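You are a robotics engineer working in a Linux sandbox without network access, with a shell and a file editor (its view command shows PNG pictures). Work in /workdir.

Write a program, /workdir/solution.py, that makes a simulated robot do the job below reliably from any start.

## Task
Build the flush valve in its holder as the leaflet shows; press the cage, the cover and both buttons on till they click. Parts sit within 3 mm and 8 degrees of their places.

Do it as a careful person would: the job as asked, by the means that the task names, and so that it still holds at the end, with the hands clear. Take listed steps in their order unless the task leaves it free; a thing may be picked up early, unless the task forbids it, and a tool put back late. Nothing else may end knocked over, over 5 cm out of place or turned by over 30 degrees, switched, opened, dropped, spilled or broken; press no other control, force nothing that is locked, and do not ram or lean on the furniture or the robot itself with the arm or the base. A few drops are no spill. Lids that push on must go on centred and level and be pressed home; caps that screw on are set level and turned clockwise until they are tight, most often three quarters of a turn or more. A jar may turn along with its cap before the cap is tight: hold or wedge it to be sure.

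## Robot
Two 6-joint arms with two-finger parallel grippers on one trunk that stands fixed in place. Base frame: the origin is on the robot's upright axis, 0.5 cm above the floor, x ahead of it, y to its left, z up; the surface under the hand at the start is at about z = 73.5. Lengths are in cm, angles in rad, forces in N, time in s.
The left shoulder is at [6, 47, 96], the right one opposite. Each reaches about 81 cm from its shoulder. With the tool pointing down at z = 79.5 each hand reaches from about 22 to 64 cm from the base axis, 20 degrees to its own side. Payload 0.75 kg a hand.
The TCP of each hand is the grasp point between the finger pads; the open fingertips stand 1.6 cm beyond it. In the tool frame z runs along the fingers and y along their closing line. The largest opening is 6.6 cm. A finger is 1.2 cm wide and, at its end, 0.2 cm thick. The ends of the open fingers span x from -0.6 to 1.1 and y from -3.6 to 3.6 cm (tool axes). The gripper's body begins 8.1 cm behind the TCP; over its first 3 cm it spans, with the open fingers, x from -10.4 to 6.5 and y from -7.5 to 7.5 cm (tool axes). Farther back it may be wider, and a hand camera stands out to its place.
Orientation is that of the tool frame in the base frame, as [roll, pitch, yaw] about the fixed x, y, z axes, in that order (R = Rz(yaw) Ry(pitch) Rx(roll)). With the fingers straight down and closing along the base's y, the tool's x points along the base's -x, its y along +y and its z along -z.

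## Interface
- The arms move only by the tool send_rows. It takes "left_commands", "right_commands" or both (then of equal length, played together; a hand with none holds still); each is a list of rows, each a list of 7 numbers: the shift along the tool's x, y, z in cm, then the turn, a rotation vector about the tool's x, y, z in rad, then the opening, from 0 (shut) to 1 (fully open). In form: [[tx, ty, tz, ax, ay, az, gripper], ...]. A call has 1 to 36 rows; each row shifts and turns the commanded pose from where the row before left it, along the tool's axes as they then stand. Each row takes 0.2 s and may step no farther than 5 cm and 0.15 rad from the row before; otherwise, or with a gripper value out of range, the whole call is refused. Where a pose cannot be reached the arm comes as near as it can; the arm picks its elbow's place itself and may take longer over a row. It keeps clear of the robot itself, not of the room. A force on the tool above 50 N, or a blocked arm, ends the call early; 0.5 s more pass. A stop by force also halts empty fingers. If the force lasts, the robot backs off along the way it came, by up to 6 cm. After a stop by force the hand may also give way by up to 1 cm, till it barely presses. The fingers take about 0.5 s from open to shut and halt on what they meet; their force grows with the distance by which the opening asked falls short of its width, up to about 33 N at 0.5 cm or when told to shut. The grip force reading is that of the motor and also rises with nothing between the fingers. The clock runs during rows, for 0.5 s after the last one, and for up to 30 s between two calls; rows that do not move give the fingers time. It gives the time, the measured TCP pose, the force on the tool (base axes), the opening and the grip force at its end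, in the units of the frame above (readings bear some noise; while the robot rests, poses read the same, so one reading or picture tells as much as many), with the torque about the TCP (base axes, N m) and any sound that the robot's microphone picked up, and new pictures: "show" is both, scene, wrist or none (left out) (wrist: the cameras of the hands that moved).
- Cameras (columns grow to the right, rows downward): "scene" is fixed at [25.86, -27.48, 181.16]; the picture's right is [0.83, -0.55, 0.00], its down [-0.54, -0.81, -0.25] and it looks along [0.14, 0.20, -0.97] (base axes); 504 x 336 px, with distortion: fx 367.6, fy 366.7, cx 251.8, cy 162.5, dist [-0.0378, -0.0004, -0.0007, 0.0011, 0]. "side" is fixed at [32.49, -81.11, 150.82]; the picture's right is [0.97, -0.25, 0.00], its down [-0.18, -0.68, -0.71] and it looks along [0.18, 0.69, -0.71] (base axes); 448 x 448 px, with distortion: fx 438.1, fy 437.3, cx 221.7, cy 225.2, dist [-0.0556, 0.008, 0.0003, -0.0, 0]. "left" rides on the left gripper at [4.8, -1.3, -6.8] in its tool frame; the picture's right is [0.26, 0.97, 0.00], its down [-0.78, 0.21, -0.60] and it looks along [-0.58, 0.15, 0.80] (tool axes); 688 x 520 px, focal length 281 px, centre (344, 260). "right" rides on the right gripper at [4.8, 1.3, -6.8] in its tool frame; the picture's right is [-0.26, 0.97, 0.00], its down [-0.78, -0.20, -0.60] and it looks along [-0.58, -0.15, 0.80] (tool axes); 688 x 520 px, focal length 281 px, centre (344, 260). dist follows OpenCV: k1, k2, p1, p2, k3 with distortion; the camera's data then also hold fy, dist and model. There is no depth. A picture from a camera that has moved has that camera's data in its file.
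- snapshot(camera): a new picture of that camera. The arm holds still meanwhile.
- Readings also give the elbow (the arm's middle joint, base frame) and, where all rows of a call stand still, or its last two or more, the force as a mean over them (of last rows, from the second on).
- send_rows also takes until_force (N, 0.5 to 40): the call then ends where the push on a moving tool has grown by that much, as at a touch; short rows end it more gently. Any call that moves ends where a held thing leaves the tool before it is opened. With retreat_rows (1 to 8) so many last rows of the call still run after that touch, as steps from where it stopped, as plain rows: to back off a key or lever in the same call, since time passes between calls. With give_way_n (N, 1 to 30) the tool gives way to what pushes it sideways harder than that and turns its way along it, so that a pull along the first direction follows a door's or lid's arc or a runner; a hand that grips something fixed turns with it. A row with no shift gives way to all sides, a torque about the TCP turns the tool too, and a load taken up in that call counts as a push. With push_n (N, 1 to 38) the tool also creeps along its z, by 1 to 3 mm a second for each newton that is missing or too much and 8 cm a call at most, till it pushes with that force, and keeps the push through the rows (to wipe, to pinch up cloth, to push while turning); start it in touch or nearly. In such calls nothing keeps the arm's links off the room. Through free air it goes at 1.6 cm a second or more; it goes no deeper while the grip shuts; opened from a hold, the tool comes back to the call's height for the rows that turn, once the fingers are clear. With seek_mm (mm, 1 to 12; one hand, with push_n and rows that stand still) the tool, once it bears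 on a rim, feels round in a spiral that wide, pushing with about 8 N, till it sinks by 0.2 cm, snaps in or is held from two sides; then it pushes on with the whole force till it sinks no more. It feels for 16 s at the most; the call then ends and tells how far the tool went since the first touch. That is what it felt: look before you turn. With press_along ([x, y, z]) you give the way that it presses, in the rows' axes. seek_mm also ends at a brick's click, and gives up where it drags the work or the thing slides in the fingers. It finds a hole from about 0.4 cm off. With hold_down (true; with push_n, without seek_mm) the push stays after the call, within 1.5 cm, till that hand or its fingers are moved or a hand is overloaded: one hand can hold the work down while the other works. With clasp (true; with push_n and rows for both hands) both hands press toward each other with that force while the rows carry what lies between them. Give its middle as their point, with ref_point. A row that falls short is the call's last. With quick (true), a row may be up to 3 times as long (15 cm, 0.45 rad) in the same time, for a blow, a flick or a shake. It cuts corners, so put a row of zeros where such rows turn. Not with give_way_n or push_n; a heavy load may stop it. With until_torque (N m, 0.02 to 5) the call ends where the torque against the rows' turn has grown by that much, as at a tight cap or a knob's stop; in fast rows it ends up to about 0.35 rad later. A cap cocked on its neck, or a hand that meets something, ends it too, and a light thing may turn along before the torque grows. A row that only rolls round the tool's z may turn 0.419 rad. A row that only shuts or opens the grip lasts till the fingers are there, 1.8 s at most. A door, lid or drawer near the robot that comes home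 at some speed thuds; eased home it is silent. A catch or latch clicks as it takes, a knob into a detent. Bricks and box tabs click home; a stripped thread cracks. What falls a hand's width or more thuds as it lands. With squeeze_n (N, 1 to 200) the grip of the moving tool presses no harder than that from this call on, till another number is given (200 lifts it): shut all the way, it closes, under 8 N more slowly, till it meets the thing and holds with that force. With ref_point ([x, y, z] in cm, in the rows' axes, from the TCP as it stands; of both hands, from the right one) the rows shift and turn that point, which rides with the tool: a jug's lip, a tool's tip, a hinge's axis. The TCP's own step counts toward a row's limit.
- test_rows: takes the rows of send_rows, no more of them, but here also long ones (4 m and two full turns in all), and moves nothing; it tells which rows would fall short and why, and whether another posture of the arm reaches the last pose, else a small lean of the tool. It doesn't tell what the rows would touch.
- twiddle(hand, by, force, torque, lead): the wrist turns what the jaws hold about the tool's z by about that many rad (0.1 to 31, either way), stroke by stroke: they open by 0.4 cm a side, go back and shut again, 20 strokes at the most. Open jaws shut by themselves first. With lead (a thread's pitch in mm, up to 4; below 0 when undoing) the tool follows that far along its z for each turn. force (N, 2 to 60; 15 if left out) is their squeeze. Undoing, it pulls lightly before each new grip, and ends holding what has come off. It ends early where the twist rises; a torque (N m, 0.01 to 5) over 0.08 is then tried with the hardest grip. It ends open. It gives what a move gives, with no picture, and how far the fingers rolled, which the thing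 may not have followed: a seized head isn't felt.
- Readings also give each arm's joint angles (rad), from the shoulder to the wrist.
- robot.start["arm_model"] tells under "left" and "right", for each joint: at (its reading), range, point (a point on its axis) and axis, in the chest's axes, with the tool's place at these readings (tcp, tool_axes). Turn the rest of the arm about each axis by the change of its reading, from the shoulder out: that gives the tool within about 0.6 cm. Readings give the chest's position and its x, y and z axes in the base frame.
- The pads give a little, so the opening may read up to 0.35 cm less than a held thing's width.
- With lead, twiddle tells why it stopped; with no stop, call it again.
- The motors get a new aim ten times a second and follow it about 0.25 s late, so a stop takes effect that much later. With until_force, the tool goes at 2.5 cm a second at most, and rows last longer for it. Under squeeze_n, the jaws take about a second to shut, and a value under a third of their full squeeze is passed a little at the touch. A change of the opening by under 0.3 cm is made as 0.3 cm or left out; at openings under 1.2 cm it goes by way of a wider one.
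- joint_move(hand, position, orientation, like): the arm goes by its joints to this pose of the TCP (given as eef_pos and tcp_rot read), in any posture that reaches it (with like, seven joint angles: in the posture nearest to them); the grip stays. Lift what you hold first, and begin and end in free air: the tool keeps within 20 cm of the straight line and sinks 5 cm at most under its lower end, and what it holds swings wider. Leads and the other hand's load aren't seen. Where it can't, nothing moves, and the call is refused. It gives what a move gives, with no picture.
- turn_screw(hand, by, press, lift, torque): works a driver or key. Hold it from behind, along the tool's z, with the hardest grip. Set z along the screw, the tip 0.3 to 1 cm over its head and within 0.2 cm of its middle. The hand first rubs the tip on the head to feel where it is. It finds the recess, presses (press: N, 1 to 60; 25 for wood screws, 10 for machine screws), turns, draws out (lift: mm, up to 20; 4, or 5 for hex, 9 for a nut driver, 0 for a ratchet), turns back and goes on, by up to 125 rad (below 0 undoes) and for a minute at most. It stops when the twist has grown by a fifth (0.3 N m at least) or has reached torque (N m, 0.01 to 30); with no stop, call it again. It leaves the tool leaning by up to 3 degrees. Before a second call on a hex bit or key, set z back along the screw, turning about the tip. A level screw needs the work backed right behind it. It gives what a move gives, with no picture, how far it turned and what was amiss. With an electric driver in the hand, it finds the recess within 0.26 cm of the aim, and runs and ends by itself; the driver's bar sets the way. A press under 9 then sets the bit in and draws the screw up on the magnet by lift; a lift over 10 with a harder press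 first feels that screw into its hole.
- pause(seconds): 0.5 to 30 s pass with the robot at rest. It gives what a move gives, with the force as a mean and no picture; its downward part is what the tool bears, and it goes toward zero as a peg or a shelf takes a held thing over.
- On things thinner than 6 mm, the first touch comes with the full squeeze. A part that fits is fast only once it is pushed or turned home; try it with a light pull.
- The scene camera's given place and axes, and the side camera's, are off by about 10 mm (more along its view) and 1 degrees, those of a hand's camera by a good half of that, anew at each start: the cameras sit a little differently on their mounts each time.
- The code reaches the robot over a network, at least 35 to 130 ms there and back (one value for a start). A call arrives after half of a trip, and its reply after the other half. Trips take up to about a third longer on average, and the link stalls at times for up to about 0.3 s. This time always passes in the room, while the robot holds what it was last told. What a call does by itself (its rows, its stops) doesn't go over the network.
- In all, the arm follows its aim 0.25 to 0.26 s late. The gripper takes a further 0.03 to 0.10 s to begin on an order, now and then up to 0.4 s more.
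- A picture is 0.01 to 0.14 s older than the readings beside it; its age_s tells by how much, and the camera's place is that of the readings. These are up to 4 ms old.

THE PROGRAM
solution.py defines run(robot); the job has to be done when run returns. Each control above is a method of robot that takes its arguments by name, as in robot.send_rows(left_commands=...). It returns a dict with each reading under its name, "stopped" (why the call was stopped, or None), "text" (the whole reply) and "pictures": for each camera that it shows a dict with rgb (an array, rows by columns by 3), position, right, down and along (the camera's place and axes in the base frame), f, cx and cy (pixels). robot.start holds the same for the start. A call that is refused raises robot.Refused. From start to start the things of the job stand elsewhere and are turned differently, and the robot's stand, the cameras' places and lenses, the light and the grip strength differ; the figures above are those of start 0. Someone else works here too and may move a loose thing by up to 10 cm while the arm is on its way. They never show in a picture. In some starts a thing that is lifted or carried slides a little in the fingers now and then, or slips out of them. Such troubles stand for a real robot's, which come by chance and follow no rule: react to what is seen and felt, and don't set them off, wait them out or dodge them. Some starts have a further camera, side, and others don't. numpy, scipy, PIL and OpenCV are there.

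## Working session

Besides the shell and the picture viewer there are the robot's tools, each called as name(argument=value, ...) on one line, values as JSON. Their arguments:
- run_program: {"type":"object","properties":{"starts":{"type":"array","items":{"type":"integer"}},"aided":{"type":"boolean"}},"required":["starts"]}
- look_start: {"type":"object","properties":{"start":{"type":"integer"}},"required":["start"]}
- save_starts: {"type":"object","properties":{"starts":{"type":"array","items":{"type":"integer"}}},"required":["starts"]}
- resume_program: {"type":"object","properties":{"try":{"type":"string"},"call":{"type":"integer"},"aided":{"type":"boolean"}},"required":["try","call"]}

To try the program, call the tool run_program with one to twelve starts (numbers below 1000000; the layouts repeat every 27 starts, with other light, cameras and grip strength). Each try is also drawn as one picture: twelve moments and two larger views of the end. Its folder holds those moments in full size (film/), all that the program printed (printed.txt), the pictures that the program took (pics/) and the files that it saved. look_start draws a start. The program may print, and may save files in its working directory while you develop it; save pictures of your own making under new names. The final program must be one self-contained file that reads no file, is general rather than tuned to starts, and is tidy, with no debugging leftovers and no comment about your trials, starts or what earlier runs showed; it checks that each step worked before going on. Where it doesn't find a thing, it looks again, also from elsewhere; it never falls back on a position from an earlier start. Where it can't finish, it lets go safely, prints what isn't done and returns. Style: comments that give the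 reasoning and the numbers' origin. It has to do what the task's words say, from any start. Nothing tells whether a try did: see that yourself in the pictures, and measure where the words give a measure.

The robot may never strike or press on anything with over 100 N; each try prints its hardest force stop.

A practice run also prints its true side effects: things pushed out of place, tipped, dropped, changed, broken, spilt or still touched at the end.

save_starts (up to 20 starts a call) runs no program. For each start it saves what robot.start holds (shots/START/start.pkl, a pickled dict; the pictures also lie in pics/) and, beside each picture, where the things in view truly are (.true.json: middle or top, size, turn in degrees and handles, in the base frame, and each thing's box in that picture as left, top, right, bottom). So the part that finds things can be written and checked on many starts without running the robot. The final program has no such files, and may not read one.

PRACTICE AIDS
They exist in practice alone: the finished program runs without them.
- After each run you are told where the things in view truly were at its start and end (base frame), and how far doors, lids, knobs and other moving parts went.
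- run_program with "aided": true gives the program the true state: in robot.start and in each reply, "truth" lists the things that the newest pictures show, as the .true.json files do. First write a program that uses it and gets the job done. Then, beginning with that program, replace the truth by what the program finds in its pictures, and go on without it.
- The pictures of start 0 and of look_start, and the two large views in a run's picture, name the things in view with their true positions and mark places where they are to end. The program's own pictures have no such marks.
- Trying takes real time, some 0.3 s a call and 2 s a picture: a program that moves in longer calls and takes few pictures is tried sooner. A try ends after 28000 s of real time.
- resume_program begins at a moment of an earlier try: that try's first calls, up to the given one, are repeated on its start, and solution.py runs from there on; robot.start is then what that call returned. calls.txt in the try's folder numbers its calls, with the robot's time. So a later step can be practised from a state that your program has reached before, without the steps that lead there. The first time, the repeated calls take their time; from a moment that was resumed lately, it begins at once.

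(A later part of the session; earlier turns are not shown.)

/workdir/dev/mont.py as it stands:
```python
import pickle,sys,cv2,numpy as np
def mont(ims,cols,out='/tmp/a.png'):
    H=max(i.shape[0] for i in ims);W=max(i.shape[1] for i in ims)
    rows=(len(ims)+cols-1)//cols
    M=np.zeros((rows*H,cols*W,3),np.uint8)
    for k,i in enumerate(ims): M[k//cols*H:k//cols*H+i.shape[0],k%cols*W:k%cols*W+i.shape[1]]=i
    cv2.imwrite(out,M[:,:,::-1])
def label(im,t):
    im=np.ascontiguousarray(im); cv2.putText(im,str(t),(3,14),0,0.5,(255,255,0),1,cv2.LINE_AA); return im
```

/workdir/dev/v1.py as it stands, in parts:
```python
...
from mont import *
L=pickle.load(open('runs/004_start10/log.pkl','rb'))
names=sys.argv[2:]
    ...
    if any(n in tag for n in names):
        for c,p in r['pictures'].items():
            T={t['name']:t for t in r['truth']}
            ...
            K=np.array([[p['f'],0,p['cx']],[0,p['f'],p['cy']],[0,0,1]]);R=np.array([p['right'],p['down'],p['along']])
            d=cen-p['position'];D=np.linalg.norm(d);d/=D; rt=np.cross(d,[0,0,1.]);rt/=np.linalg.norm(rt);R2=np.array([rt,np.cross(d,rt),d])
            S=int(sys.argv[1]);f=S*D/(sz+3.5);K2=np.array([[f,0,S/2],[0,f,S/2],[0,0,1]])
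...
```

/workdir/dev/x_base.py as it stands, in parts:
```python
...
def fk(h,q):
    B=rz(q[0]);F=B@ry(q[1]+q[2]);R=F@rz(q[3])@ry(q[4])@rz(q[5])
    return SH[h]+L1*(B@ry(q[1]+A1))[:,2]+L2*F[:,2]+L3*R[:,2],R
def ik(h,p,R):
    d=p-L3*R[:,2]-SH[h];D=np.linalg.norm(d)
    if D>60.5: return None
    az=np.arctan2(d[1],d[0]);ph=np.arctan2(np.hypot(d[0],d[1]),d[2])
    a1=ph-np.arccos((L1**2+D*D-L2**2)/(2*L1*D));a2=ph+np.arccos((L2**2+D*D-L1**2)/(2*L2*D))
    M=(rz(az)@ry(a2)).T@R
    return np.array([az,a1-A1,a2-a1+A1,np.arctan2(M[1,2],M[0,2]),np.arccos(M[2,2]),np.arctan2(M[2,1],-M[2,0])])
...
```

View /tmp/a.png

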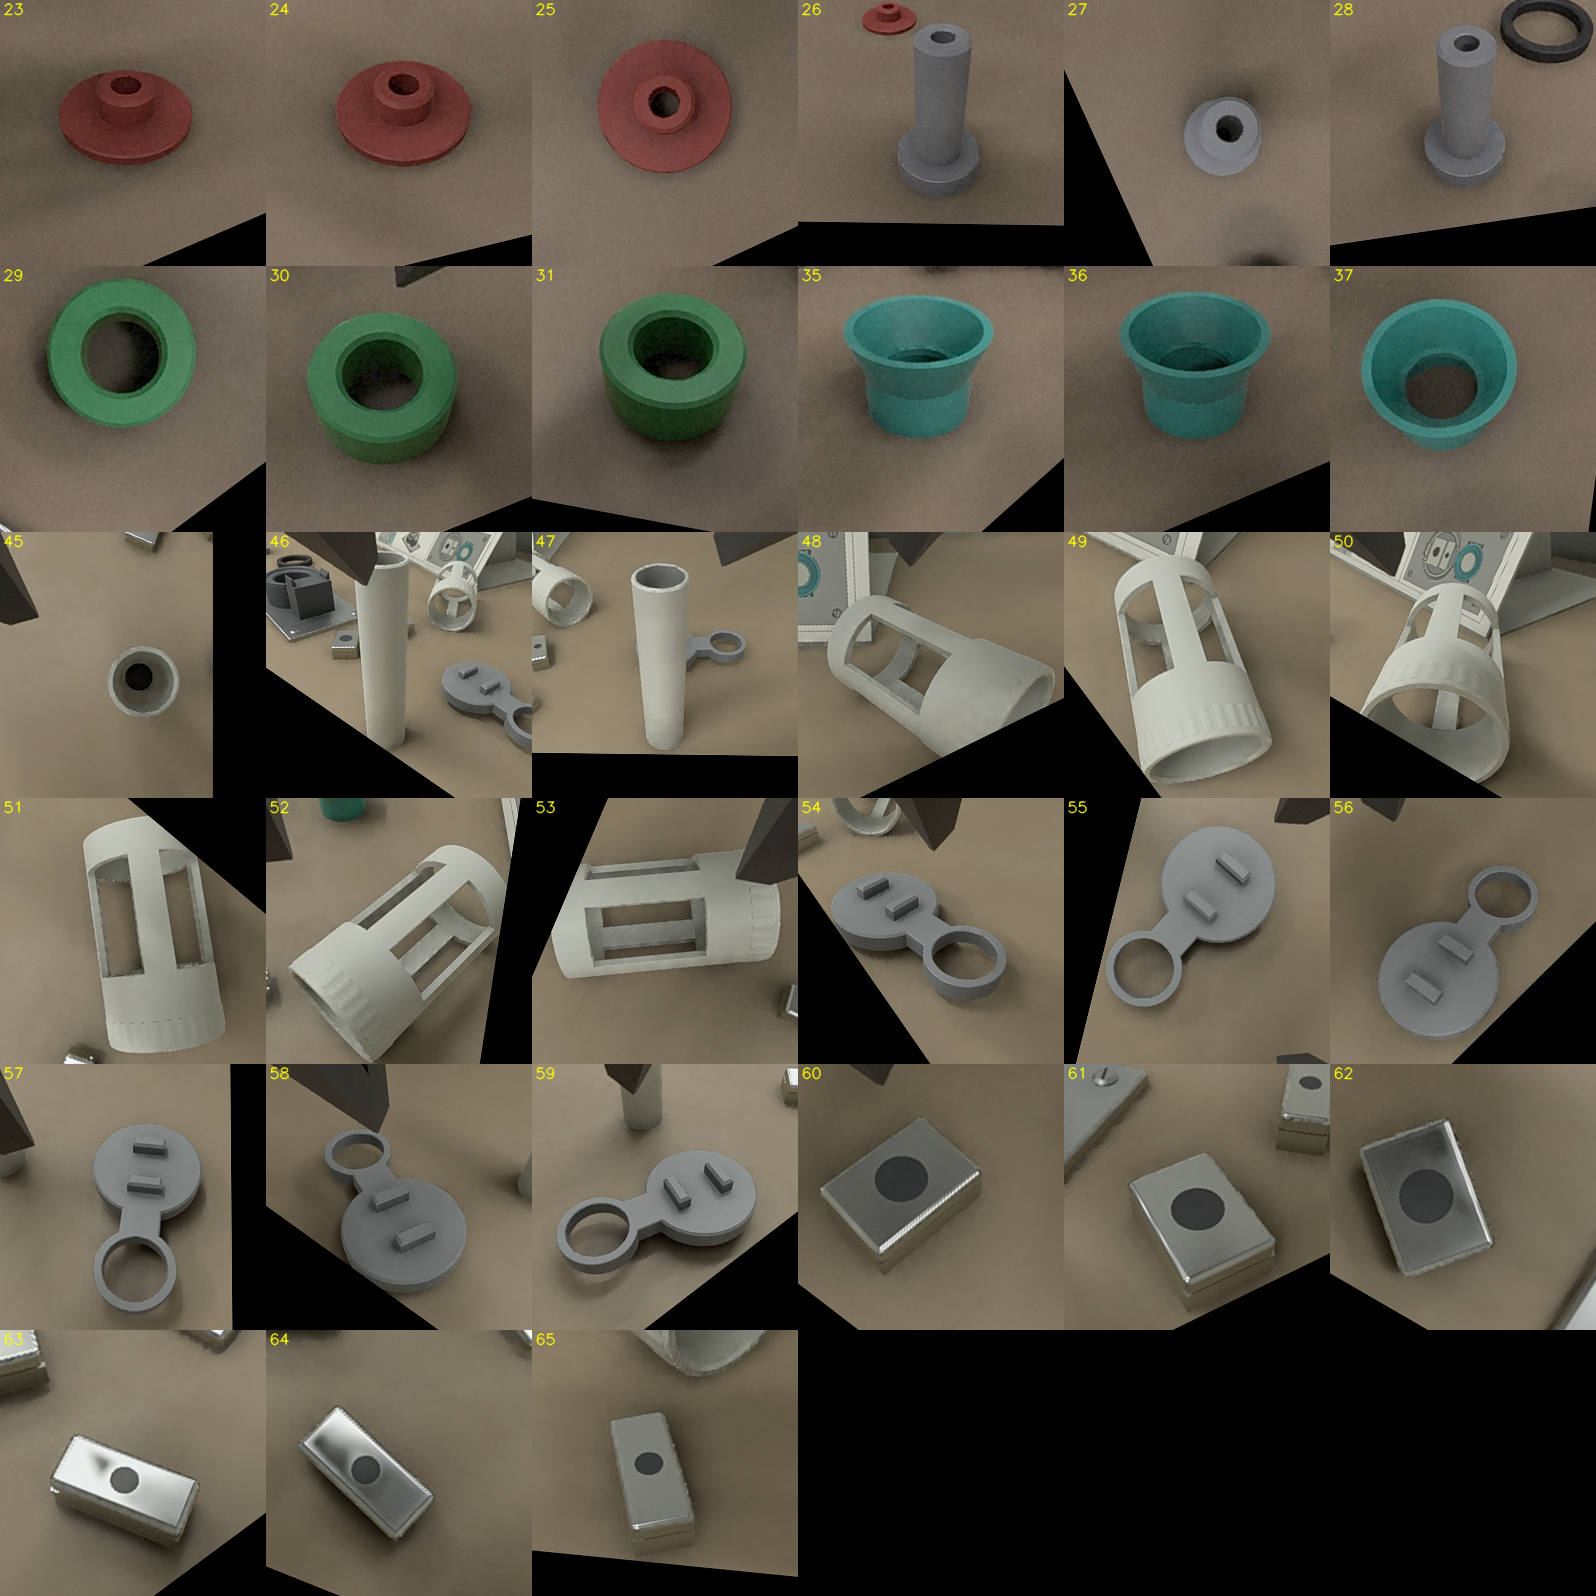

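```bash
cd /workdir; python3 - <<'EOF'
import json,glob,numpy as np
D={}
for s in range(14):
    for f in glob.glob(f'shots/{s}/pics/*.true.json'):
        for t in json.load(open(f))['things']:
            if 'leaflet' not in t['name']: D.setdefault(t['name'],{})[s]=t['size']
names=sorted(D); M=np.array([[D[n][s] for n in names] for s in range(14)]).reshape(14,-1)
sc=M[:,names.index('overflow pipe')*3+2]/12
for i in range(5):
    u=(M*sc[:,None]).sum(0)/(sc**2).sum(); u*=12/u[names.index('overflow pipe')*3+2]; sc=M@u/(u@u)
print(np.round(sc,3), np.abs(M-np.outer(sc,u)).max())
for n,v in zip(names,u.reshape(-1,3)): print(n,np.round(v,2))
import sys; sys.path.insert(0,'dev')
from mont import *
L=pickle.load(open('runs/004_start10/log.pkl','rb'))
ims=[]
for i in (1,3,5,9):
    for c,p in L[i][1]['pictures'].items():
        if c!='scene': ims.append(label((255*(p['rgb']/255)**0.55).astype(np.uint8),f"{i} {L[i][1][c+'_finger_gap']}"))
mont(ims,2)
print([ (L[i][1]['left_finger_gap'],L[i][1]['left_gripper_force']) for i in range(1,7)])
EOF
```

```text
[1.031 0.99  0.982 0.975 1.006 1.004 0.972 1.019 0.949 0.988 1.039 0.983
 0.946 0.974] 0.06718206767983936
big button [2.35 3.35 1.38]
blue float [3.98 3.98 2.76]
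green float [3.98 3.98 1.96]
lift tube [3.8  3.8  7.28]
overflow funnel [3.98 3.98 2.76]
overflow pipe [ 2.45  2.45 12.  ]
small button [1.47 3.35 1.38]
tank gasket [5.78 5.78 1.  ]
top cover [9.42 5.3  2.25]
valve cage [5.11 5.11 9.04]
valve seal [3.98 3.98 1.28]
valve seat [ 9.66  5.78 11.6 ]
[(6.59, 0.1), (5.0, 0.1), (3.29, 0.0), (1.7, 0.0), (0.0, 18.0), (6.59, 0.2)]
```

View /tmp/a.png

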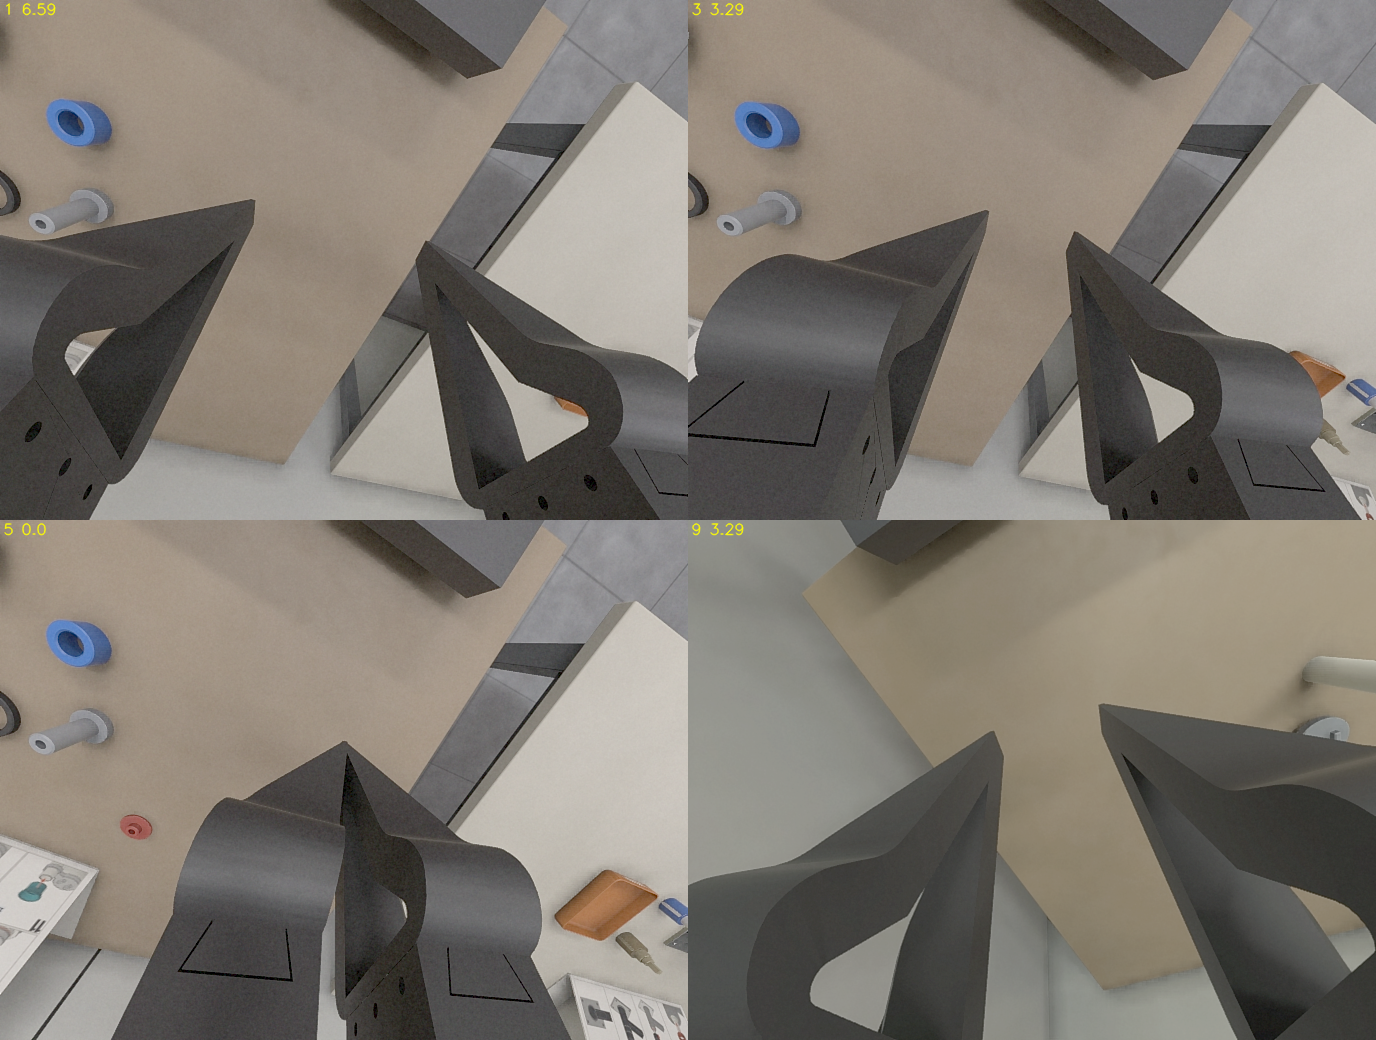

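```bash
mkdir -p /workdir/src && cd /workdir; cat > src/a_math.py <<'EOF'
import itertools

import cv2
import numpy as np
from scipy.optimize import linear_sum_assignment
from scipy.spatial.transform import Rotation

# ---------------------------------------------------------------------------
# Frames. A pose is a 4 x 4 matrix; lengths are in cm and angles in rad.
# ---------------------------------------------------------------------------
DEG = np.pi / 180
UP = np.array([0.0, 0.0, 1.0])


def rot_x(a):
    c, s = np.cos(a), np.sin(a)
    return np.array([[1, 0, 0], [0, c, -s], [0, s, c]])


def rot_y(a):
    c, s = np.cos(a), np.sin(a)
    return np.array([[c, 0, s], [0, 1, 0], [-s, 0, c]])


def rot_z(a):
    c, s = np.cos(a), np.sin(a)
    return np.array([[c, -s, 0], [s, c, 0], [0, 0, 1]])


def turn(rotvec):
    return cv2.Rodrigues(np.array(rotvec, float))[0]


def rotvec_of(R):
    return Rotation.from_matrix(R).as_rotvec()


def frame(p=(0, 0, 0), R=None):
    T = np.eye(4)
    T[:3, 3] = p
    if R is not None:
        T[:3, :3] = R
    return T


def inverse(T):
    return frame(-T[:3, :3].T @ T[:3, 3], T[:3, :3].T)


def apply(T, points):
    return np.asarray(points, float) @ T[:3, :3].T + T[:3, 3]


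def nudge(six):
    """The small motion given by a shift and a rotation vector."""
    return frame(six[:3], turn(six[3:]))


def offset(A, B):
    """Shift and rotation vector from pose A to pose B, in A's axes."""
    D = inverse(A) @ B
    return np.r_[D[:3, 3], rotvec_of(D[:3, :3])]


def raised(T, height):
    return frame(height * UP) @ T


def unit(v):
    return v / (np.linalg.norm(v, axis=-1, keepdims=True) + 1e-12)


def wrap(a, period=2 * np.pi):
    return (a + period / 2) % period - period / 2


def yaw_of(T):
    return np.arctan2(T[1, 0], T[0, 0])


def tilt_of(T):
    return np.arccos(np.clip(T[2, 2], -1, 1))
EOF
cat > src/b_shape.py <<'EOF'
from a_math import *  #DEV


# ---------------------------------------------------------------------------
# Solids: turned profiles and blocks, with their edges and a ray test.
# ---------------------------------------------------------------------------
BLOCK_FACES = [(0, 3, 2, 1), (4, 5, 6, 7), (0, 1, 5, 4), (1, 2, 6, 5), (2, 3, 7, 6), (3, 0, 4, 7)]
BLOCK_EDGES = [(*sorted(set(f) & set(g)), i, j)
               for (i, f), (j, g) in itertools.combinations(enumerate(BLOCK_FACES), 2)
               if set(f) & set(g)]


def block(xs, ys, zs, top_xs=None, top_ys=None, yaw=0.0):
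    """The eight corners of a box whose top may differ from its foot."""
    corners = [(x[i], y[j], z) for x, y, z in ((xs, ys, zs[0]), (top_xs or xs, top_ys or ys, zs[1]))
               for i, j in ((0, 0), (1, 0), (1, 1), (0, 1))]
    return np.array(corners) @ rot_z(yaw).T


class Shape:
    """A union of turned profiles and convex blocks.

    A profile is (x of its upright axis, corners (r, z) counter-clockwise).
    """

    def __init__(self, colour, profiles=(), blocks=(), spacing=0.25, shiny=False):
        self.colour = np.log(np.array(colour, float))
        self.shiny = shiny
        self.spacing = spacing
        creases, walls, segments, planes = [], [], [], []
        for x0, corners in profiles:
            a = np.array(corners, float)
            b = np.roll(a, -1, 0)
            normal = unit(np.c_[b[:, 1] - a[:, 1], a[:, 0] - b[:, 0]])
            for k, (r, z) in enumerate(a):
                if r > 0 or b[k, 0] > 0:
                    segments.append((x0, r, z, *b[k], *normal[k]))
                    count = int(abs(b[k, 1] - z) / spacing + 0.37)
                    walls += [(x0, *(a[k] + (b[k] - a[k]) * (i + 0.5) / count), *normal[k])
                              for i in range(count)]
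                if r > 0:
                    count = max(12, int(2 * np.pi * r / spacing))
                    angle = (np.arange(count) + 0.5 * k) * 2 * np.pi / count
                    out = np.c_[np.cos(angle), np.sin(angle), 0 * angle]
                    creases.append(np.stack(
                        [out * r + (x0, 0, z), np.cross(UP, out)]
                        + [out * n[0] + UP * n[1] for n in (normal[k - 1], normal[k])], 1))
        for v in blocks:
            normal = unit(np.array([np.cross(v[c] - v[a], v[d] - v[b]) for a, b, c, d in BLOCK_FACES]))
            middle = v[np.array(BLOCK_FACES)].mean(1)
            normal *= np.sign(np.sum(normal * (middle - v.mean(0)), 1))[:, None]
            planes.append(np.c_[normal, np.sum(normal * middle, 1)])
            for a, b, i, j in BLOCK_EDGES:
                count = int(np.linalg.norm(v[b] - v[a]) / spacing + 0.37)
                rows = np.tile([v[a], unit(v[b] - v[a]), normal[i], normal[j]], (count, 1, 1))
                rows[:, 0] += np.outer((np.arange(count) + 0.5) / max(count, 1), v[b] - v[a])
                creases.append(rows)
        # Each crease sample holds its point, its direction and both faces' normals.
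        self.creases = np.concatenate(creases)
        self.walls = np.array(walls).reshape(-1, 5)
        self.segments = np.array(segments).reshape(-1, 7)
        self.planes = np.array(planes).reshape(-1, 6, 4)
        self.points = self.creases[:, 0]
        self.middle = (self.points.min(0) + self.points.max(0)) / 2
        self.radius = np.linalg.norm(self.points - self.middle, axis=1).max() + spacing
        self.height = self.points[:, 2].max()

    def edges(self, eye):
        """Points, directions and outward normals of creases and outlines, and which face the eye."""
        point, along, n1, n2 = self.creases.transpose(1, 0, 2)
        facing = np.maximum(np.sum(n1 * (eye - point), 1), np.sum(n2 * (eye - point), 1)) > 0
        found = [(point, along, unit(n1 + n2), facing)]
        # A turned wall's outline lies where its normal is square to the line of sight.
        x0, r, z, nr, nz = self.walls.T
        cosine = (r - nz / nr * (eye[2] - z)) / (np.hypot(eye[0] - x0, eye[1]) + 1e-9)
        for side in (-1, 1):
            angle = np.arctan2(eye[1], eye[0] - x0) + side * np.arccos(np.clip(cosine, -1, 1))
            c, s = np.cos(angle), np.sin(angle)
            found.append((np.c_[x0 + r * c, r * s, z], np.c_[-nz * c, -nz * s, nr],
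                          np.c_[nr * c, nr * s, nz], (np.abs(cosine) < 0.98) & (nr > 0)))
        return [np.concatenate(column) for column in zip(*found)]

    def cast(self, eye, rays):
        """How far along each ray (in its own lengths) it meets the solid, and the normal there."""
        reach, normal = np.full(len(rays), np.inf), np.zeros((len(rays), 3))
        to_middle = self.middle - eye
        near = np.flatnonzero(to_middle @ to_middle - np.maximum(unit(rays) @ to_middle, 0) ** 2
                              < self.radius ** 2)
        for cast, faces in ((self._cast_turned, self.segments), (self._cast_blocks, self.planes)):
            if len(near) and len(faces):
                with np.errstate(divide="ignore", invalid="ignore"):
                    t, n = cast(eye, rays[near])
                closer = t < reach[near]
                reach[near[closer]], normal[near[closer]] = t[closer], n[closer]
        return reach, normal

    def _cast_turned(self, eye, rays):
        dx, dy, dz = np.ascontiguousarray(rays.T)
        flat = dx * dx + dy * dy
        best, which = np.full(len(rays), np.inf), np.zeros(len(rays), int)
        for k, (x0, r0, z0, r1, z1, nr, nz) in enumerate(self.segments):
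            ex, ey, ez = eye[0] - x0, eye[1], eye[2]
            b, c = ex * dx + ey * dy, ex * ex + ey * ey
            if abs(nr) < 1e-6:
                if nz * (ez - z0) <= 0:
                    continue
                t = (z0 - ez) / dz
                square = (flat * t + 2 * b) * t + c
                within = (square - r0 * r0) * (square - r1 * r1) <= 0
            else:
                slope = (r1 - r0) / (z1 - z0)
                r_eye = r0 + slope * (ez - z0)
                a, b = flat - (slope * dz) ** 2, b - r_eye * slope * dz
                # Of the cone's two roots, the one where the ray enters the material.
                t = (-b - np.sign(nr) * np.sqrt(b * b - a * (c - r_eye * r_eye))) / a
                z = ez + t * dz
                within = (z - z0) * (z - z1) <= 0
            hit = within & (t > 0) & (t < best)
            best[hit], which[hit] = t[hit], k
        x0, nr, nz = self.segments[which][:, [0, 5, 6]].T
        out = unit(np.c_[eye[0] - x0 + best * dx, eye[1] + best * dy])
        return best, np.c_[out * nr[:, None], nz]

    def _cast_blocks(self, eye, rays):
        best, normal = np.full(len(rays), np.inf), np.zeros((len(rays), 3))
        for planes in self.planes:
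            slope = planes[:, :3] @ rays.T
            t = (planes[:, 3] - planes[:, :3] @ eye)[:, None] / slope
            entries = np.where(slope < 0, t, -np.inf)
            entry = entries.max(0)
            hit = (entry > 0) & (entry < np.where(slope >= 0, t, np.inf).min(0)) & (entry < best)
            best[hit], normal[hit] = entry[hit], planes[entries[:, hit].argmax(0), :3]
        return best, normal
EOF
cat > dev/models.py <<'EOF'
import sys; sys.path.insert(0,'/workdir/src')
from b_shape import *
def ring(ri,ro,h,c): return [(ri+c,0),(ro-c,0),(ro,c),(ro,h-c),(ro-c,h),(ri+c,h),(ri,h-c),(ri,c)]
def tube(ri,ro,z0,z1): return [(ri,z0),(ro,z0),(ro,z1),(ri,z1)]
def gasket(ri=2.2,ro=2.9,h=1.0): return Shape((28,28,28),[(0,tube(ri,ro,0,h))])
def green(ri=1.08,ro=2,h=1.97,c=.1): return Shape((45,120,60),[(0,ring(ri,ro,h,c))])
def blue(ri=1.08,ro=2,h=2.78,c=.1): return Shape((45,85,165),[(0,ring(ri,ro,h,c))])
def seal(ri=.48,ro=2,t=.3,rh=.85,h=1.29,c=.15): return Shape((150,40,35),[(0,[(ri,0),(ro,0),(ro,t),(rh,t),(rh,h-c),(rh-c,h),(ri,h)])])
def lift(ri=.48,ro=1.9,t=1.2,rh=1.0,h=7.31,c=.2): return Shape((115,115,122),[(0,[(ri,0),(ro,0),(ro,t),(rh,t),(rh,h-c),(rh-c,h),(ri,h)])])
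def pipe(ri=1.02,ro=1.23,h=12.06): return Shape((190,190,182),[(0,tube(ri,ro,0,h))])
def funnel(rs=1.3,rb=1.55,zb=1.3,ro=2,h=2.78,ri=1.78,rm=1.3,zm=1.4,rt=1.0): return Shape((35,135,130),[(0,[(rs,0),(rb,0),(rb,zb),(ro,h),(ri,h),(rm,zm),(rt,zm),(rt,zm-.3),(rs,zm-.3)])])
def seat(ri=1.65,rs=2.0,z1=1.6,rf=2.9,z2=2.2,rr=2.15,z3=2.8,c=.15,rod=.41,h=11.65,rt=.2,ht=.3,X=5.25,ro=1.55,rc=1.28,z4=.9,z5=3.3,z6=1.2,bw=.9,b0=1.6,b1=2.4,b2=2.7,sw=.15,s1=2.2):
    return Shape((190,190,182),[(0,[(ri,0),(rs,0),(rs,z1),(rf,z1),(rf,z2),(rr,z2),(rr,z3-c),(rr-c,z3),(ri,z3)]),(0,[(0,s1),(rod,s1),(rod,h-ht),(rt,h),(0,h)]),(X,[(0,z4),(ro,z4),(ro,z5),(rc,z5),(rc,z6),(0,z6)])],[block((b2,3.95),(-bw,bw),(b0,b1)),block((-sw,sw),(-1.7,1.7),(s1-.8,s1))])
def cage(ri=2.25,ro=2.55,z1=1.7,z2=6.0,h=9.09,w=.5,wi=.45):
    return Shape((190,190,182),[(0,tube(ri,ro,0,z1)),(0,tube(ri,ro,z2,h))],[np.array([(x,y,z) for z in (z1-.1,z2+.1) for x,y in ((ri-.04,-wi),(ro-.05,-w),(ro-.05,w),(ri-.04,wi))])@rot_z(a*DEG).T for a in (45,135,225,315)])
def cover(rp=2.2,z1=.8,ro=2.66,z2=1.6,X=5.25,ri=1.3,rr=1.58,z3=.8,z4=1.6,bw=.7,z5=.8,z6=1.6,x1=-.9,x2=1.3,lw=.27,ll=.8,h=2.26):
    return Shape((115,115,122),[(0,[(0,0),(rp,0),(rp,z1),(ro,z1),(ro,z2),(0,z2)]),(X,tube(ri,rr,z3,z4))],[block((2.4,3.92),(-bw,bw),(z5+.02,z6-.03))]+[block((x-lw,x+lw),(-ll,ll),(z2,h)) for x in (x1,x2)])
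def big(w=1.18,l=1.68,h=1.39,r=.6): return Shape((120,120,115),[(0,[(0,h-.01),(r,h-.01),(r,h+.01),(0,h+.01)])],[block((-w,w),(-l,l),(0,h))],.15,True)
def small(w=.74,l=1.68,h=1.39,r=.33): return big(w,l,h,r)
def holder(ri=2.15,ro=3.3,t=.4,h=3.6,rr=3.05,d=.25,x0=-4.5,x1=9.5,w=4.5,X=5.25,bw=1.3,bl=2.2,bh=4.0,gw=.9,g0=1.65,g1=2.1,g2=2.0,gh=5.0,g3=2.2,e=1.0,sr=.4):
    return Shape((60,60,64),[(0,[(ri,t),(ro,t),(ro,h),(rr,h),(rr,h-d),(ri,h-d)])],[block((x0,x1),(-w,w),(0,t)),block((X-bw,X+bw),(-bl,bl),(t,bh))]+[block((X-gw,X+gw),(g0*s,g1*s),(bh,gh),None,(g2*s,g3*s)) for s in (1,-1)],.35,True)
MODELS=dict(gasket=gasket,green=green,blue=blue,seal=seal,tube=lift,pipe=pipe,funnel=funnel,seat=seat,cage=cage,cover=cover,big=big,small=small,holder=holder)
NAMES={'tank gasket':'gasket','valve seat':'seat','valve seal':'seal','lift tube':'tube','green float':'green','blue float':'blue','overflow pipe':'pipe','overflow funnel':'funnel','valve cage':'cage','top cover':'cover','big button':'big','small button':'small'}
EOF
cat > src/c_view.py <<'EOF'
from b_shape import *  #DEV


# ---------------------------------------------------------------------------
# Pictures, and the edges that a solid should show in them.
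# ---------------------------------------------------------------------------
# Brightness and two colour differences, from red, green and blue.
OPPONENT = np.array([[1 / 3, 1 / 3, 1 / 3], [0.5, -0.5, 0.0], [0.29, 0.29, -0.58]], np.float32)


class Picture:
    """One picture with its lens and its gradients."""

    def __init__(self, data):
        self.rgb = np.ascontiguousarray(data["rgb"])
        self.f, self.centre = data["f"], np.array([data["cx"], data["cy"]])
        if "dist" in data:
            lens = np.array([[self.f, 0, data["cx"]], [0, data["fy"], data["cy"]], [0, 0, 1]])
            ideal = lens.copy()
            ideal[1, 1] = self.f
            self.rgb = cv2.undistort(self.rgb, lens, np.array(data["dist"], float), None, ideal)
        self.size = np.array(self.rgb.shape[1::-1])
        self.given = frame(data["position"], Rotation.from_matrix(
            np.array([data["right"], data["down"], data["along"]]).T).as_matrix())
        image = cv2.GaussianBlur(self.rgb.astype(np.float32) @ OPPONENT.T, (0, 0), 0.7)
        self.gradients = [cv2.Scharr(image, -1, *axis, scale=1 / 32) for axis in ((1, 0), (0, 1))]
        # Most of a picture is plain, so the median gradient measures its grain.
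        self.grain = 0.5 + 2.5 * float(np.median(np.abs(self.gradients[0][::3, ::3, 0])))

    def project(self, points):
        return points[..., :2] / np.maximum(points[..., 2:], 1e-3) * self.f + self.centre

    def rays(self, pixels):
        return np.c_[(pixels - self.centre) / self.f, np.ones(len(pixels))]

    def holds(self, pixels, border=3):
        return np.all((pixels > border) & (pixels < self.size - 1 - border), axis=-1)

    def strength(self, edges, pixels):
        """How strongly each expected edge shows at each of its trial pixels (edges x trials x 2)."""
        pixels = pixels.astype(np.float32)
        normal = edges.normal.astype(np.float32)
        step = sum(cv2.remap(g, pixels, None, cv2.INTER_LINEAR) * normal[:, k, None, None]
                   for k, g in enumerate(self.gradients))
        signed = np.einsum("ijk,ik->ij", step, edges.contrast)
        return np.maximum(signed, -signed * edges.either_way[:, None])


def first_hit(solids, rays):
    """Casts rays from a camera at solids (shape, pose in the camera, scale)."""
    reach, which = np.full(len(rays), np.inf), np.full(len(rays), -1)
    normal = np.zeros((len(rays), 3))
    for k, (shape, T, scale) in enumerate(solids):
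        t, n = shape.cast(inverse(T)[:3, 3] / scale, rays @ T[:3, :3] / scale)
        closer = t < reach
        reach[closer], which[closer], normal[closer] = t[closer], k, n[closer] @ T[:3, :3].T
    return reach, which, normal


class Edges:
    """The edge samples of one solid that a camera can see, with the contrast to expect."""

    def __init__(self, picture, solid, solids, up, backdrop, most=500):
        shape, T, scale = solid
        local, along, out, keep = shape.edges(inverse(T)[:3, 3] / scale)
        point = apply(T, local * scale)
        keep &= (point[:, 2] > 1.5) & picture.holds(picture.project(point))
        index = np.flatnonzero(keep)
        index = index[np.linspace(0, len(index) - 1, min(len(index), 2 * most)).astype(int)]
        # A sample lifted 0.2 mm off its edge is in view if nothing lies before it.
        lifted = apply(T, (local[index] + 0.02 * out[index]) * scale)
        index = index[first_hit(solids, lifted)[0] > 1]
        point = point[index]
        pixel = picture.project(point)
        run = (picture.project(point + 0.01 * along[index] @ T[:3, :3].T) - pixel) / 0.01
        normal = unit(run)[:, ::-1] * (1, -1)
        # The faces 1.5 px to either side tell the colour step. Light comes from above:
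        # upright walls are about 0.4 darker in log brightness than level faces.
        colours = np.array([s[0].colour for s in solids] + [np.log(backdrop)])
        shiny = np.array([s[0].shiny for s in solids] + [False])
        reach, which, face = (a.reshape(2, len(index), *a.shape[1:]) for a in first_hit(
            solids, picture.rays(np.r_[pixel + 1.5 * normal, pixel - 1.5 * normal])))
        shade = np.where(which < 0, 0, 0.4 * (face @ up - 1))
        colour = (colours[which] + shade[..., None]) @ OPPONENT.T
        step = colour[0] - colour[1]
        tinted = np.linalg.norm(step[:, 1:], axis=1) > 0.3
        either_way = ~tinted & ((np.abs(step[:, 0]) < 0.3) | shiny[which].any(0))
        step[:, 0] = np.where(either_way, np.copysign(0.4, step[:, 0]), step[:, 0] * np.where(tinted, 0.4, 1))
        # Creases inside one smooth face (where two pieces of the model meet) don't show.
        with np.errstate(invalid="ignore"):
            seen = ((which[0] != which[1]) | (np.sum(face[0] * face[1], 1) < 0.9)
                    | (np.abs(reach[0] - reach[1]) > 0.5) | shape.shiny)
        self.index, self.local, self.pixel = index[seen], local[index[seen]], pixel[seen]
        self.normal = normal[seen]
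        self.contrast = unit(step[seen]).astype(np.float32)
        self.either_way = either_way[seen].astype(np.float32)
        # Samples closer together than 3 px see the same pixels and share their say.
        self.weight = np.minimum(1, np.linalg.norm(run[seen], axis=1) * shape.spacing / 3)

    def match(self, picture, pixel, span):
        """For each sample, the way along its normal to the likeliest edge, and how clear that is."""
        steps = np.arange(-int(span) - 2, int(span) + 3)
        strength = picture.strength(self, pixel[:, None] + steps[:, None] * self.normal[:, None])
        before, here, after = strength[:, :-2], strength[:, 1:-1], strength[:, 2:]
        peak = (here >= before) & (here > after) & (here > 0)
        way = steps[1:-1] + np.where(peak, (after - before) / (2 * (2 * here - before - after) + 1e-9), 0)
        merit = np.where(peak, np.sqrt(np.abs(here)), 0) * np.exp(-(way / span) ** 2)
        best = np.arange(len(pixel)), merit.argmax(1)
        return way[best], peak[best] * here[best] ** 2 / (here[best] ** 2 + picture.grain ** 2)

    def shift_scores(self, picture, span, stride=1.5):
        """The share of the edges found when all are shifted alike, over a square of shifts."""
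        steps = np.arange(-int(span / stride), int(span / stride) + 1) * stride
        shifts = np.stack(np.meshgrid(steps, steps), -1).reshape(-1, 2)
        strength = np.maximum(picture.strength(self, self.pixel[:, None] + shifts), 0)
        score = self.weight @ (strength / (strength + 2 * picture.grain)) / self.weight.sum()
        return shifts, score.reshape(len(steps), -1)


def pixel_motion(picture, T, local):
    """How the pixels of a solid's points move with a nudge of its pose (points x 2 x 6)."""
    point = apply(T, local)
    lens = np.zeros((len(point), 2, 3))
    lens[:, 0, 0] = lens[:, 1, 1] = 1
    lens[:, :, 2] = -point[:, :2] / point[:, 2:]
    shift = (lens * (picture.f / point[:, 2, None, None])) @ T[:3, :3]
    return np.concatenate([shift, np.cross(local[:, None], shift)], 2)
EOF
cat > dev/ba.py <<'EOF'
import sys; sys.path[:0]=['/workdir/dev','/workdir/src']
import inspect,json,os,time
from mont import *
from models import *
from c_view import *
np.set_printoptions(precision=2,suppress=True,linewidth=170)
BACK=(125,102,82)
def finger(side,gap):
    v=block((-1.5,1.5),(0,3.2),(-4,1.6),(-.5,.5),(0,.25))*[1,side,1]
    v2=block((-2,3.2),(0,3.2),(-8,-3.5),(-1.5,2.5),(0,3.2))*[1,side,1]
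    return Shape((22,22,22),[],[v,v2])
def defaults(): return {n:{k:v.default for k,v in inspect.signature(f).parameters.items()} for n,f in MODELS.items()}
def truth_pose(t,shape,s):
    R=rot_z(t['yaw']*DEG)
    return frame(np.array(t['centre'])-R@shape.middle*s,R)
def tool(r,h): return frame(r[h+'_eef_pos'],Rotation.from_euler('xyz',r[h+'_tcp_rot']).as_matrix())
def overlay(pic,es,S=400,pad=15):
    P=np.concatenate([e.pixel for e in es]); lo=P.min(0)-pad;hi=P.max(0)+pad;c=(lo+hi)/2;k=S/(hi-lo).max()
    A=np.array([[k,0,S/2-k*c[0]],[0,k,S/2-k*c[1]]])
    im=cv2.warpAffine((255*(pic.rgb/255)**0.7).astype(np.uint8),A,(S,S),flags=cv2.INTER_CUBIC)
    for p in P@A[:,:2].T+A[:,2]: cv2.circle(im,tuple((p*16).astype(int)),14,(255,255,0),-1,cv2.LINE_AA,4)
    return im
def adj(T):
    R=T[:3,:3];p=T[:3,3];A=np.zeros((6,6));A[:3,:3]=A[3:,3:]=R;A[:3,3:]=np.cross(p,R.T).T;return A
EOF
cat > dev/ba1.py <<'EOF'
from ba import *
L=pickle.load(open('runs/004_start10/log.pkl','rb'))
S=1.034;ZT=74.28
par=defaults(); shapes={n:MODELS[n](**par[n]) for n in par}
poses={}
for tag,r,cmd in L:
    for t in r['truth']:
        if t['name'] in NAMES and NAMES[t['name']] not in poses: n=NAMES[t['name']];poses[n]=truth_pose(t,shapes[n],S);poses[n][2,3]=ZT
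R=rot_z(158*DEG)@rot_y(np.pi/2)@rot_z(45*DEG); poses['cage']=frame(np.array([62.6,-12.7,76.92])-R@shapes['cage'].middle*S,R)
poses['holder']=frame([47.5,2.2,ZT],rot_z(-90*DEG))
print([(i,t['centre']) for i,(tag,r,c) in enumerate(L) for t in r['truth'] if 'blue' in t['name']][5:25])
V=[];ims=[]
for i,(tag,r,cmd) in enumerate(L):
    for h,p in r['pictures'].items():
        if h in('left','right') and tag!='finger':
            pic=Picture(p); C=pic.given
            ps=dict(poses)
            b=[t for t in r['truth'] if 'blue' in t['name']]
            if not b or b[0]['centre'][1]>27: del ps['blue']
            V.append(dict(i=i,h=h,tag=tag,C=C,names=list(ps)))
            if i in (39,48,68,71):
                sol=[(shapes[n],inverse(C)@ps[n],S) for n in ps]
                t=time.time();es=[Edges(pic,s,sol,C[2,:3],BACK) for s in sol];print(time.time()-t)
                ims.append(overlay(pic,es,600))
pickle.dump((par,poses,V),open('/tmp/ba0.pkl','wb'))
mont(ims,2)
EOF
python3 dev/ba1.py
```

```text
[(5, [40.4, 26.9, 75.7]), (6, [40.4, 26.9, 75.7]), (7, [40.4, 26.9, 75.7]), (8, [40.4, 26.9, 75.7]), (9, [40.4, 26.9, 75.7]), (10, [40.4, 26.9, 75.7]), (11, [40.4, 26.9, 75.7]), (12, [40.4, 26.9, 75.7]), (13, [40.4, 26.9, 75.7]), (14, [40.4, 26.9, 75.7]), (15, [40.4, 26.9, 75.7]), (16, [40.4, 26.9, 75.7]), (17, [40.4, 26.9, 75.7]), (18, [40.4, 26.9, 75.7]), (19, [40.4, 26.9, 75.7]), (20, [40.4, 26.9, 75.7]), (21, [40.4, 26.9, 75.7]), (22, [40.4, 26.9, 75.7]), (23, [40.4, 26.9, 75.7]), (24, [40.4, 26.9, 75.7])]
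0.02363419532775879
0.013488531112670898
0.024552583694458008
0.017772436141967773
```

View /tmp/a.png

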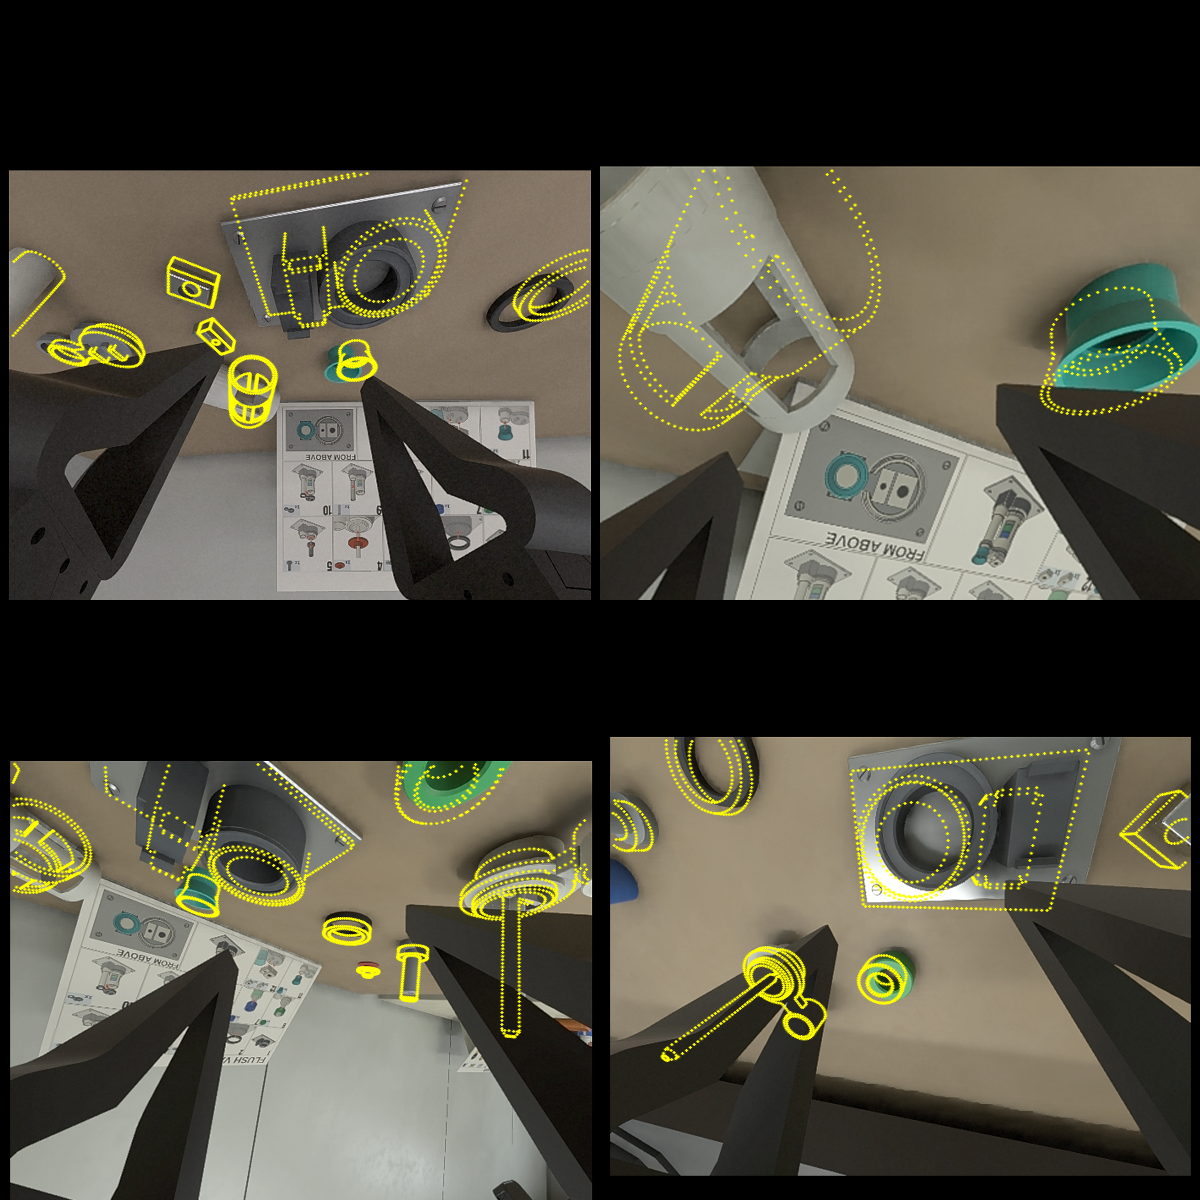

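```bash
cd /workdir; cat > dev/ba2.py <<'EOF'
from ba import *
import x_base as xb
from scipy.optimize import least_squares
L=pickle.load(open('runs/004_start10/log.pkl','rb'))
par,poses,V=pickle.load(open('/tmp/ba0.pkl','rb'));S=1.034
shapes={n:MODELS[n](**par[n]) for n in par}
mask={h:cv2.erode((np.percentile([L[v['i']][1]['pictures'][h]['rgb'][...,0] for v in V if v['h']==h],50,axis=0)>85).astype(np.uint8),np.ones((9,9),np.uint8)) for h in('left','right')}
pickle.dump(mask,open('/tmp/mask.pkl','wb'))
def cam(v,x):
    h=v['h'];r=L[v['i']][1]
    if 'q' not in v: T=tool(r,h); v['q']=xb.ik(h,T[:3,3],T[:3,:3]); v['M']=inverse(T)@v['C']
    return frame(x[12:15])@frame(*xb.fk(h,v['q']+x[:6]))@v['M']@nudge(x[6:12])
for h in mask:
  x=np.zeros(15)
  for span in (45,20):
    obs=[]
    for v in V:
        if v['h']!=h: continue
        pic=Picture(L[v['i']][1]['pictures'][h]);C=cam(v,x)
        sol={n:(shapes[n],inverse(C)@poses[n],S) for n in v['names']}
        P=[];U=[]
        for n in sol:
            if n in('cage','holder','big','small'): continue
            e=Edges(pic,sol[n],list(sol.values()),C[2,:3],BACK,100)
            if len(e.pixel)<30 or mask[h][e.pixel[:,1].astype(int),e.pixel[:,0].astype(int)].mean()<.9: continue
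            m=apply(poses[n],shapes[n].middle*S);u=pic.project(apply(inverse(C),m))
            if not pic.holds(u,20): continue
            sh,sc=e.shift_scores(pic,span)
            if sc.max()>0.3: P.append(m);U.append(u+sh[sc.argmax()])
        if P: obs.append((v,np.array(P),np.array(U)))
    f=lambda x: np.concatenate([(pic.project(apply(inverse(cam(v,x)),P))-U).ravel() for v,P,U in obs]+[x/np.r_[[.03]*6,1,1,1,.02,.02,.02,.5,.5,.5]])
    x=least_squares(f,x,loss='soft_l1',f_scale=3).x;x=least_squares(f,x,loss='cauchy',f_scale=3).x
    print(h,x[:6]/DEG,x[6:9],x[9:12]/DEG,x[12:],len(f(x)),np.percentile(np.abs(f(x)),[50,75,90]))
  for v in V:
    if v['h']==h: v['C0']=cam(v,x); v['C']=v['C0'].copy()
R=rot_z(203*DEG)@rot_y(np.pi/2)@rot_z(45*DEG); poses['cage']=frame(np.array([62.6,-12.7,76.92])-R@shapes['cage'].middle*S,R)
pickle.dump((par,poses,V),open('/tmp/ba1.pkl','wb'))
ims=[]
for v in V:
    if v['i'] in (39,52,68,71):
        pic=Picture(L[v['i']][1]['pictures'][v['h']]);C=v['C']
        sol={n:(shapes[n],inverse(C)@poses[n],S) for n in v['names']}
        ims.append(overlay(pic,[Edges(pic,sol[NAMES.get(v['tag'],'holder')],list(sol.values()),C[2,:3],BACK)],400,30))
mont(ims,4)
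EOF
python3 dev/ba2.py
```

```text
left [-0.28 -0.55  1.85  0.78 -0.95 -2.44] [ 0.23 -0.42 -1.25] [ 0.08  1.03 -0.44] [ 0.68 -0.1   0.69] 35 [0.51 0.9  1.36]
left [ 0.1   0.23  0.02  0.79  0.14 -2.17] [-0.   -0.06 -1.66] [ 0.14  1.3  -0.18] [ 0.18 -0.2  -0.12] 31 [0.24 0.45 1.17]
right [-0.09 -0.07 -0.15 -0.15 -0.36  0.09] [-0.51  0.04  0.24] [-1.   -0.08  0.02] [-0.23  0.12 -0.18] 77 [0.46 0.69 1.1 ]
right [ 0.03 -0.14 -0.05 -0.09 -0.47  0.06] [-0.56  0.08  0.34] [-0.91 -0.03  0.04] [-0.14  0.02 -0.18] 83 [0.35 0.77 1.2 ]
```

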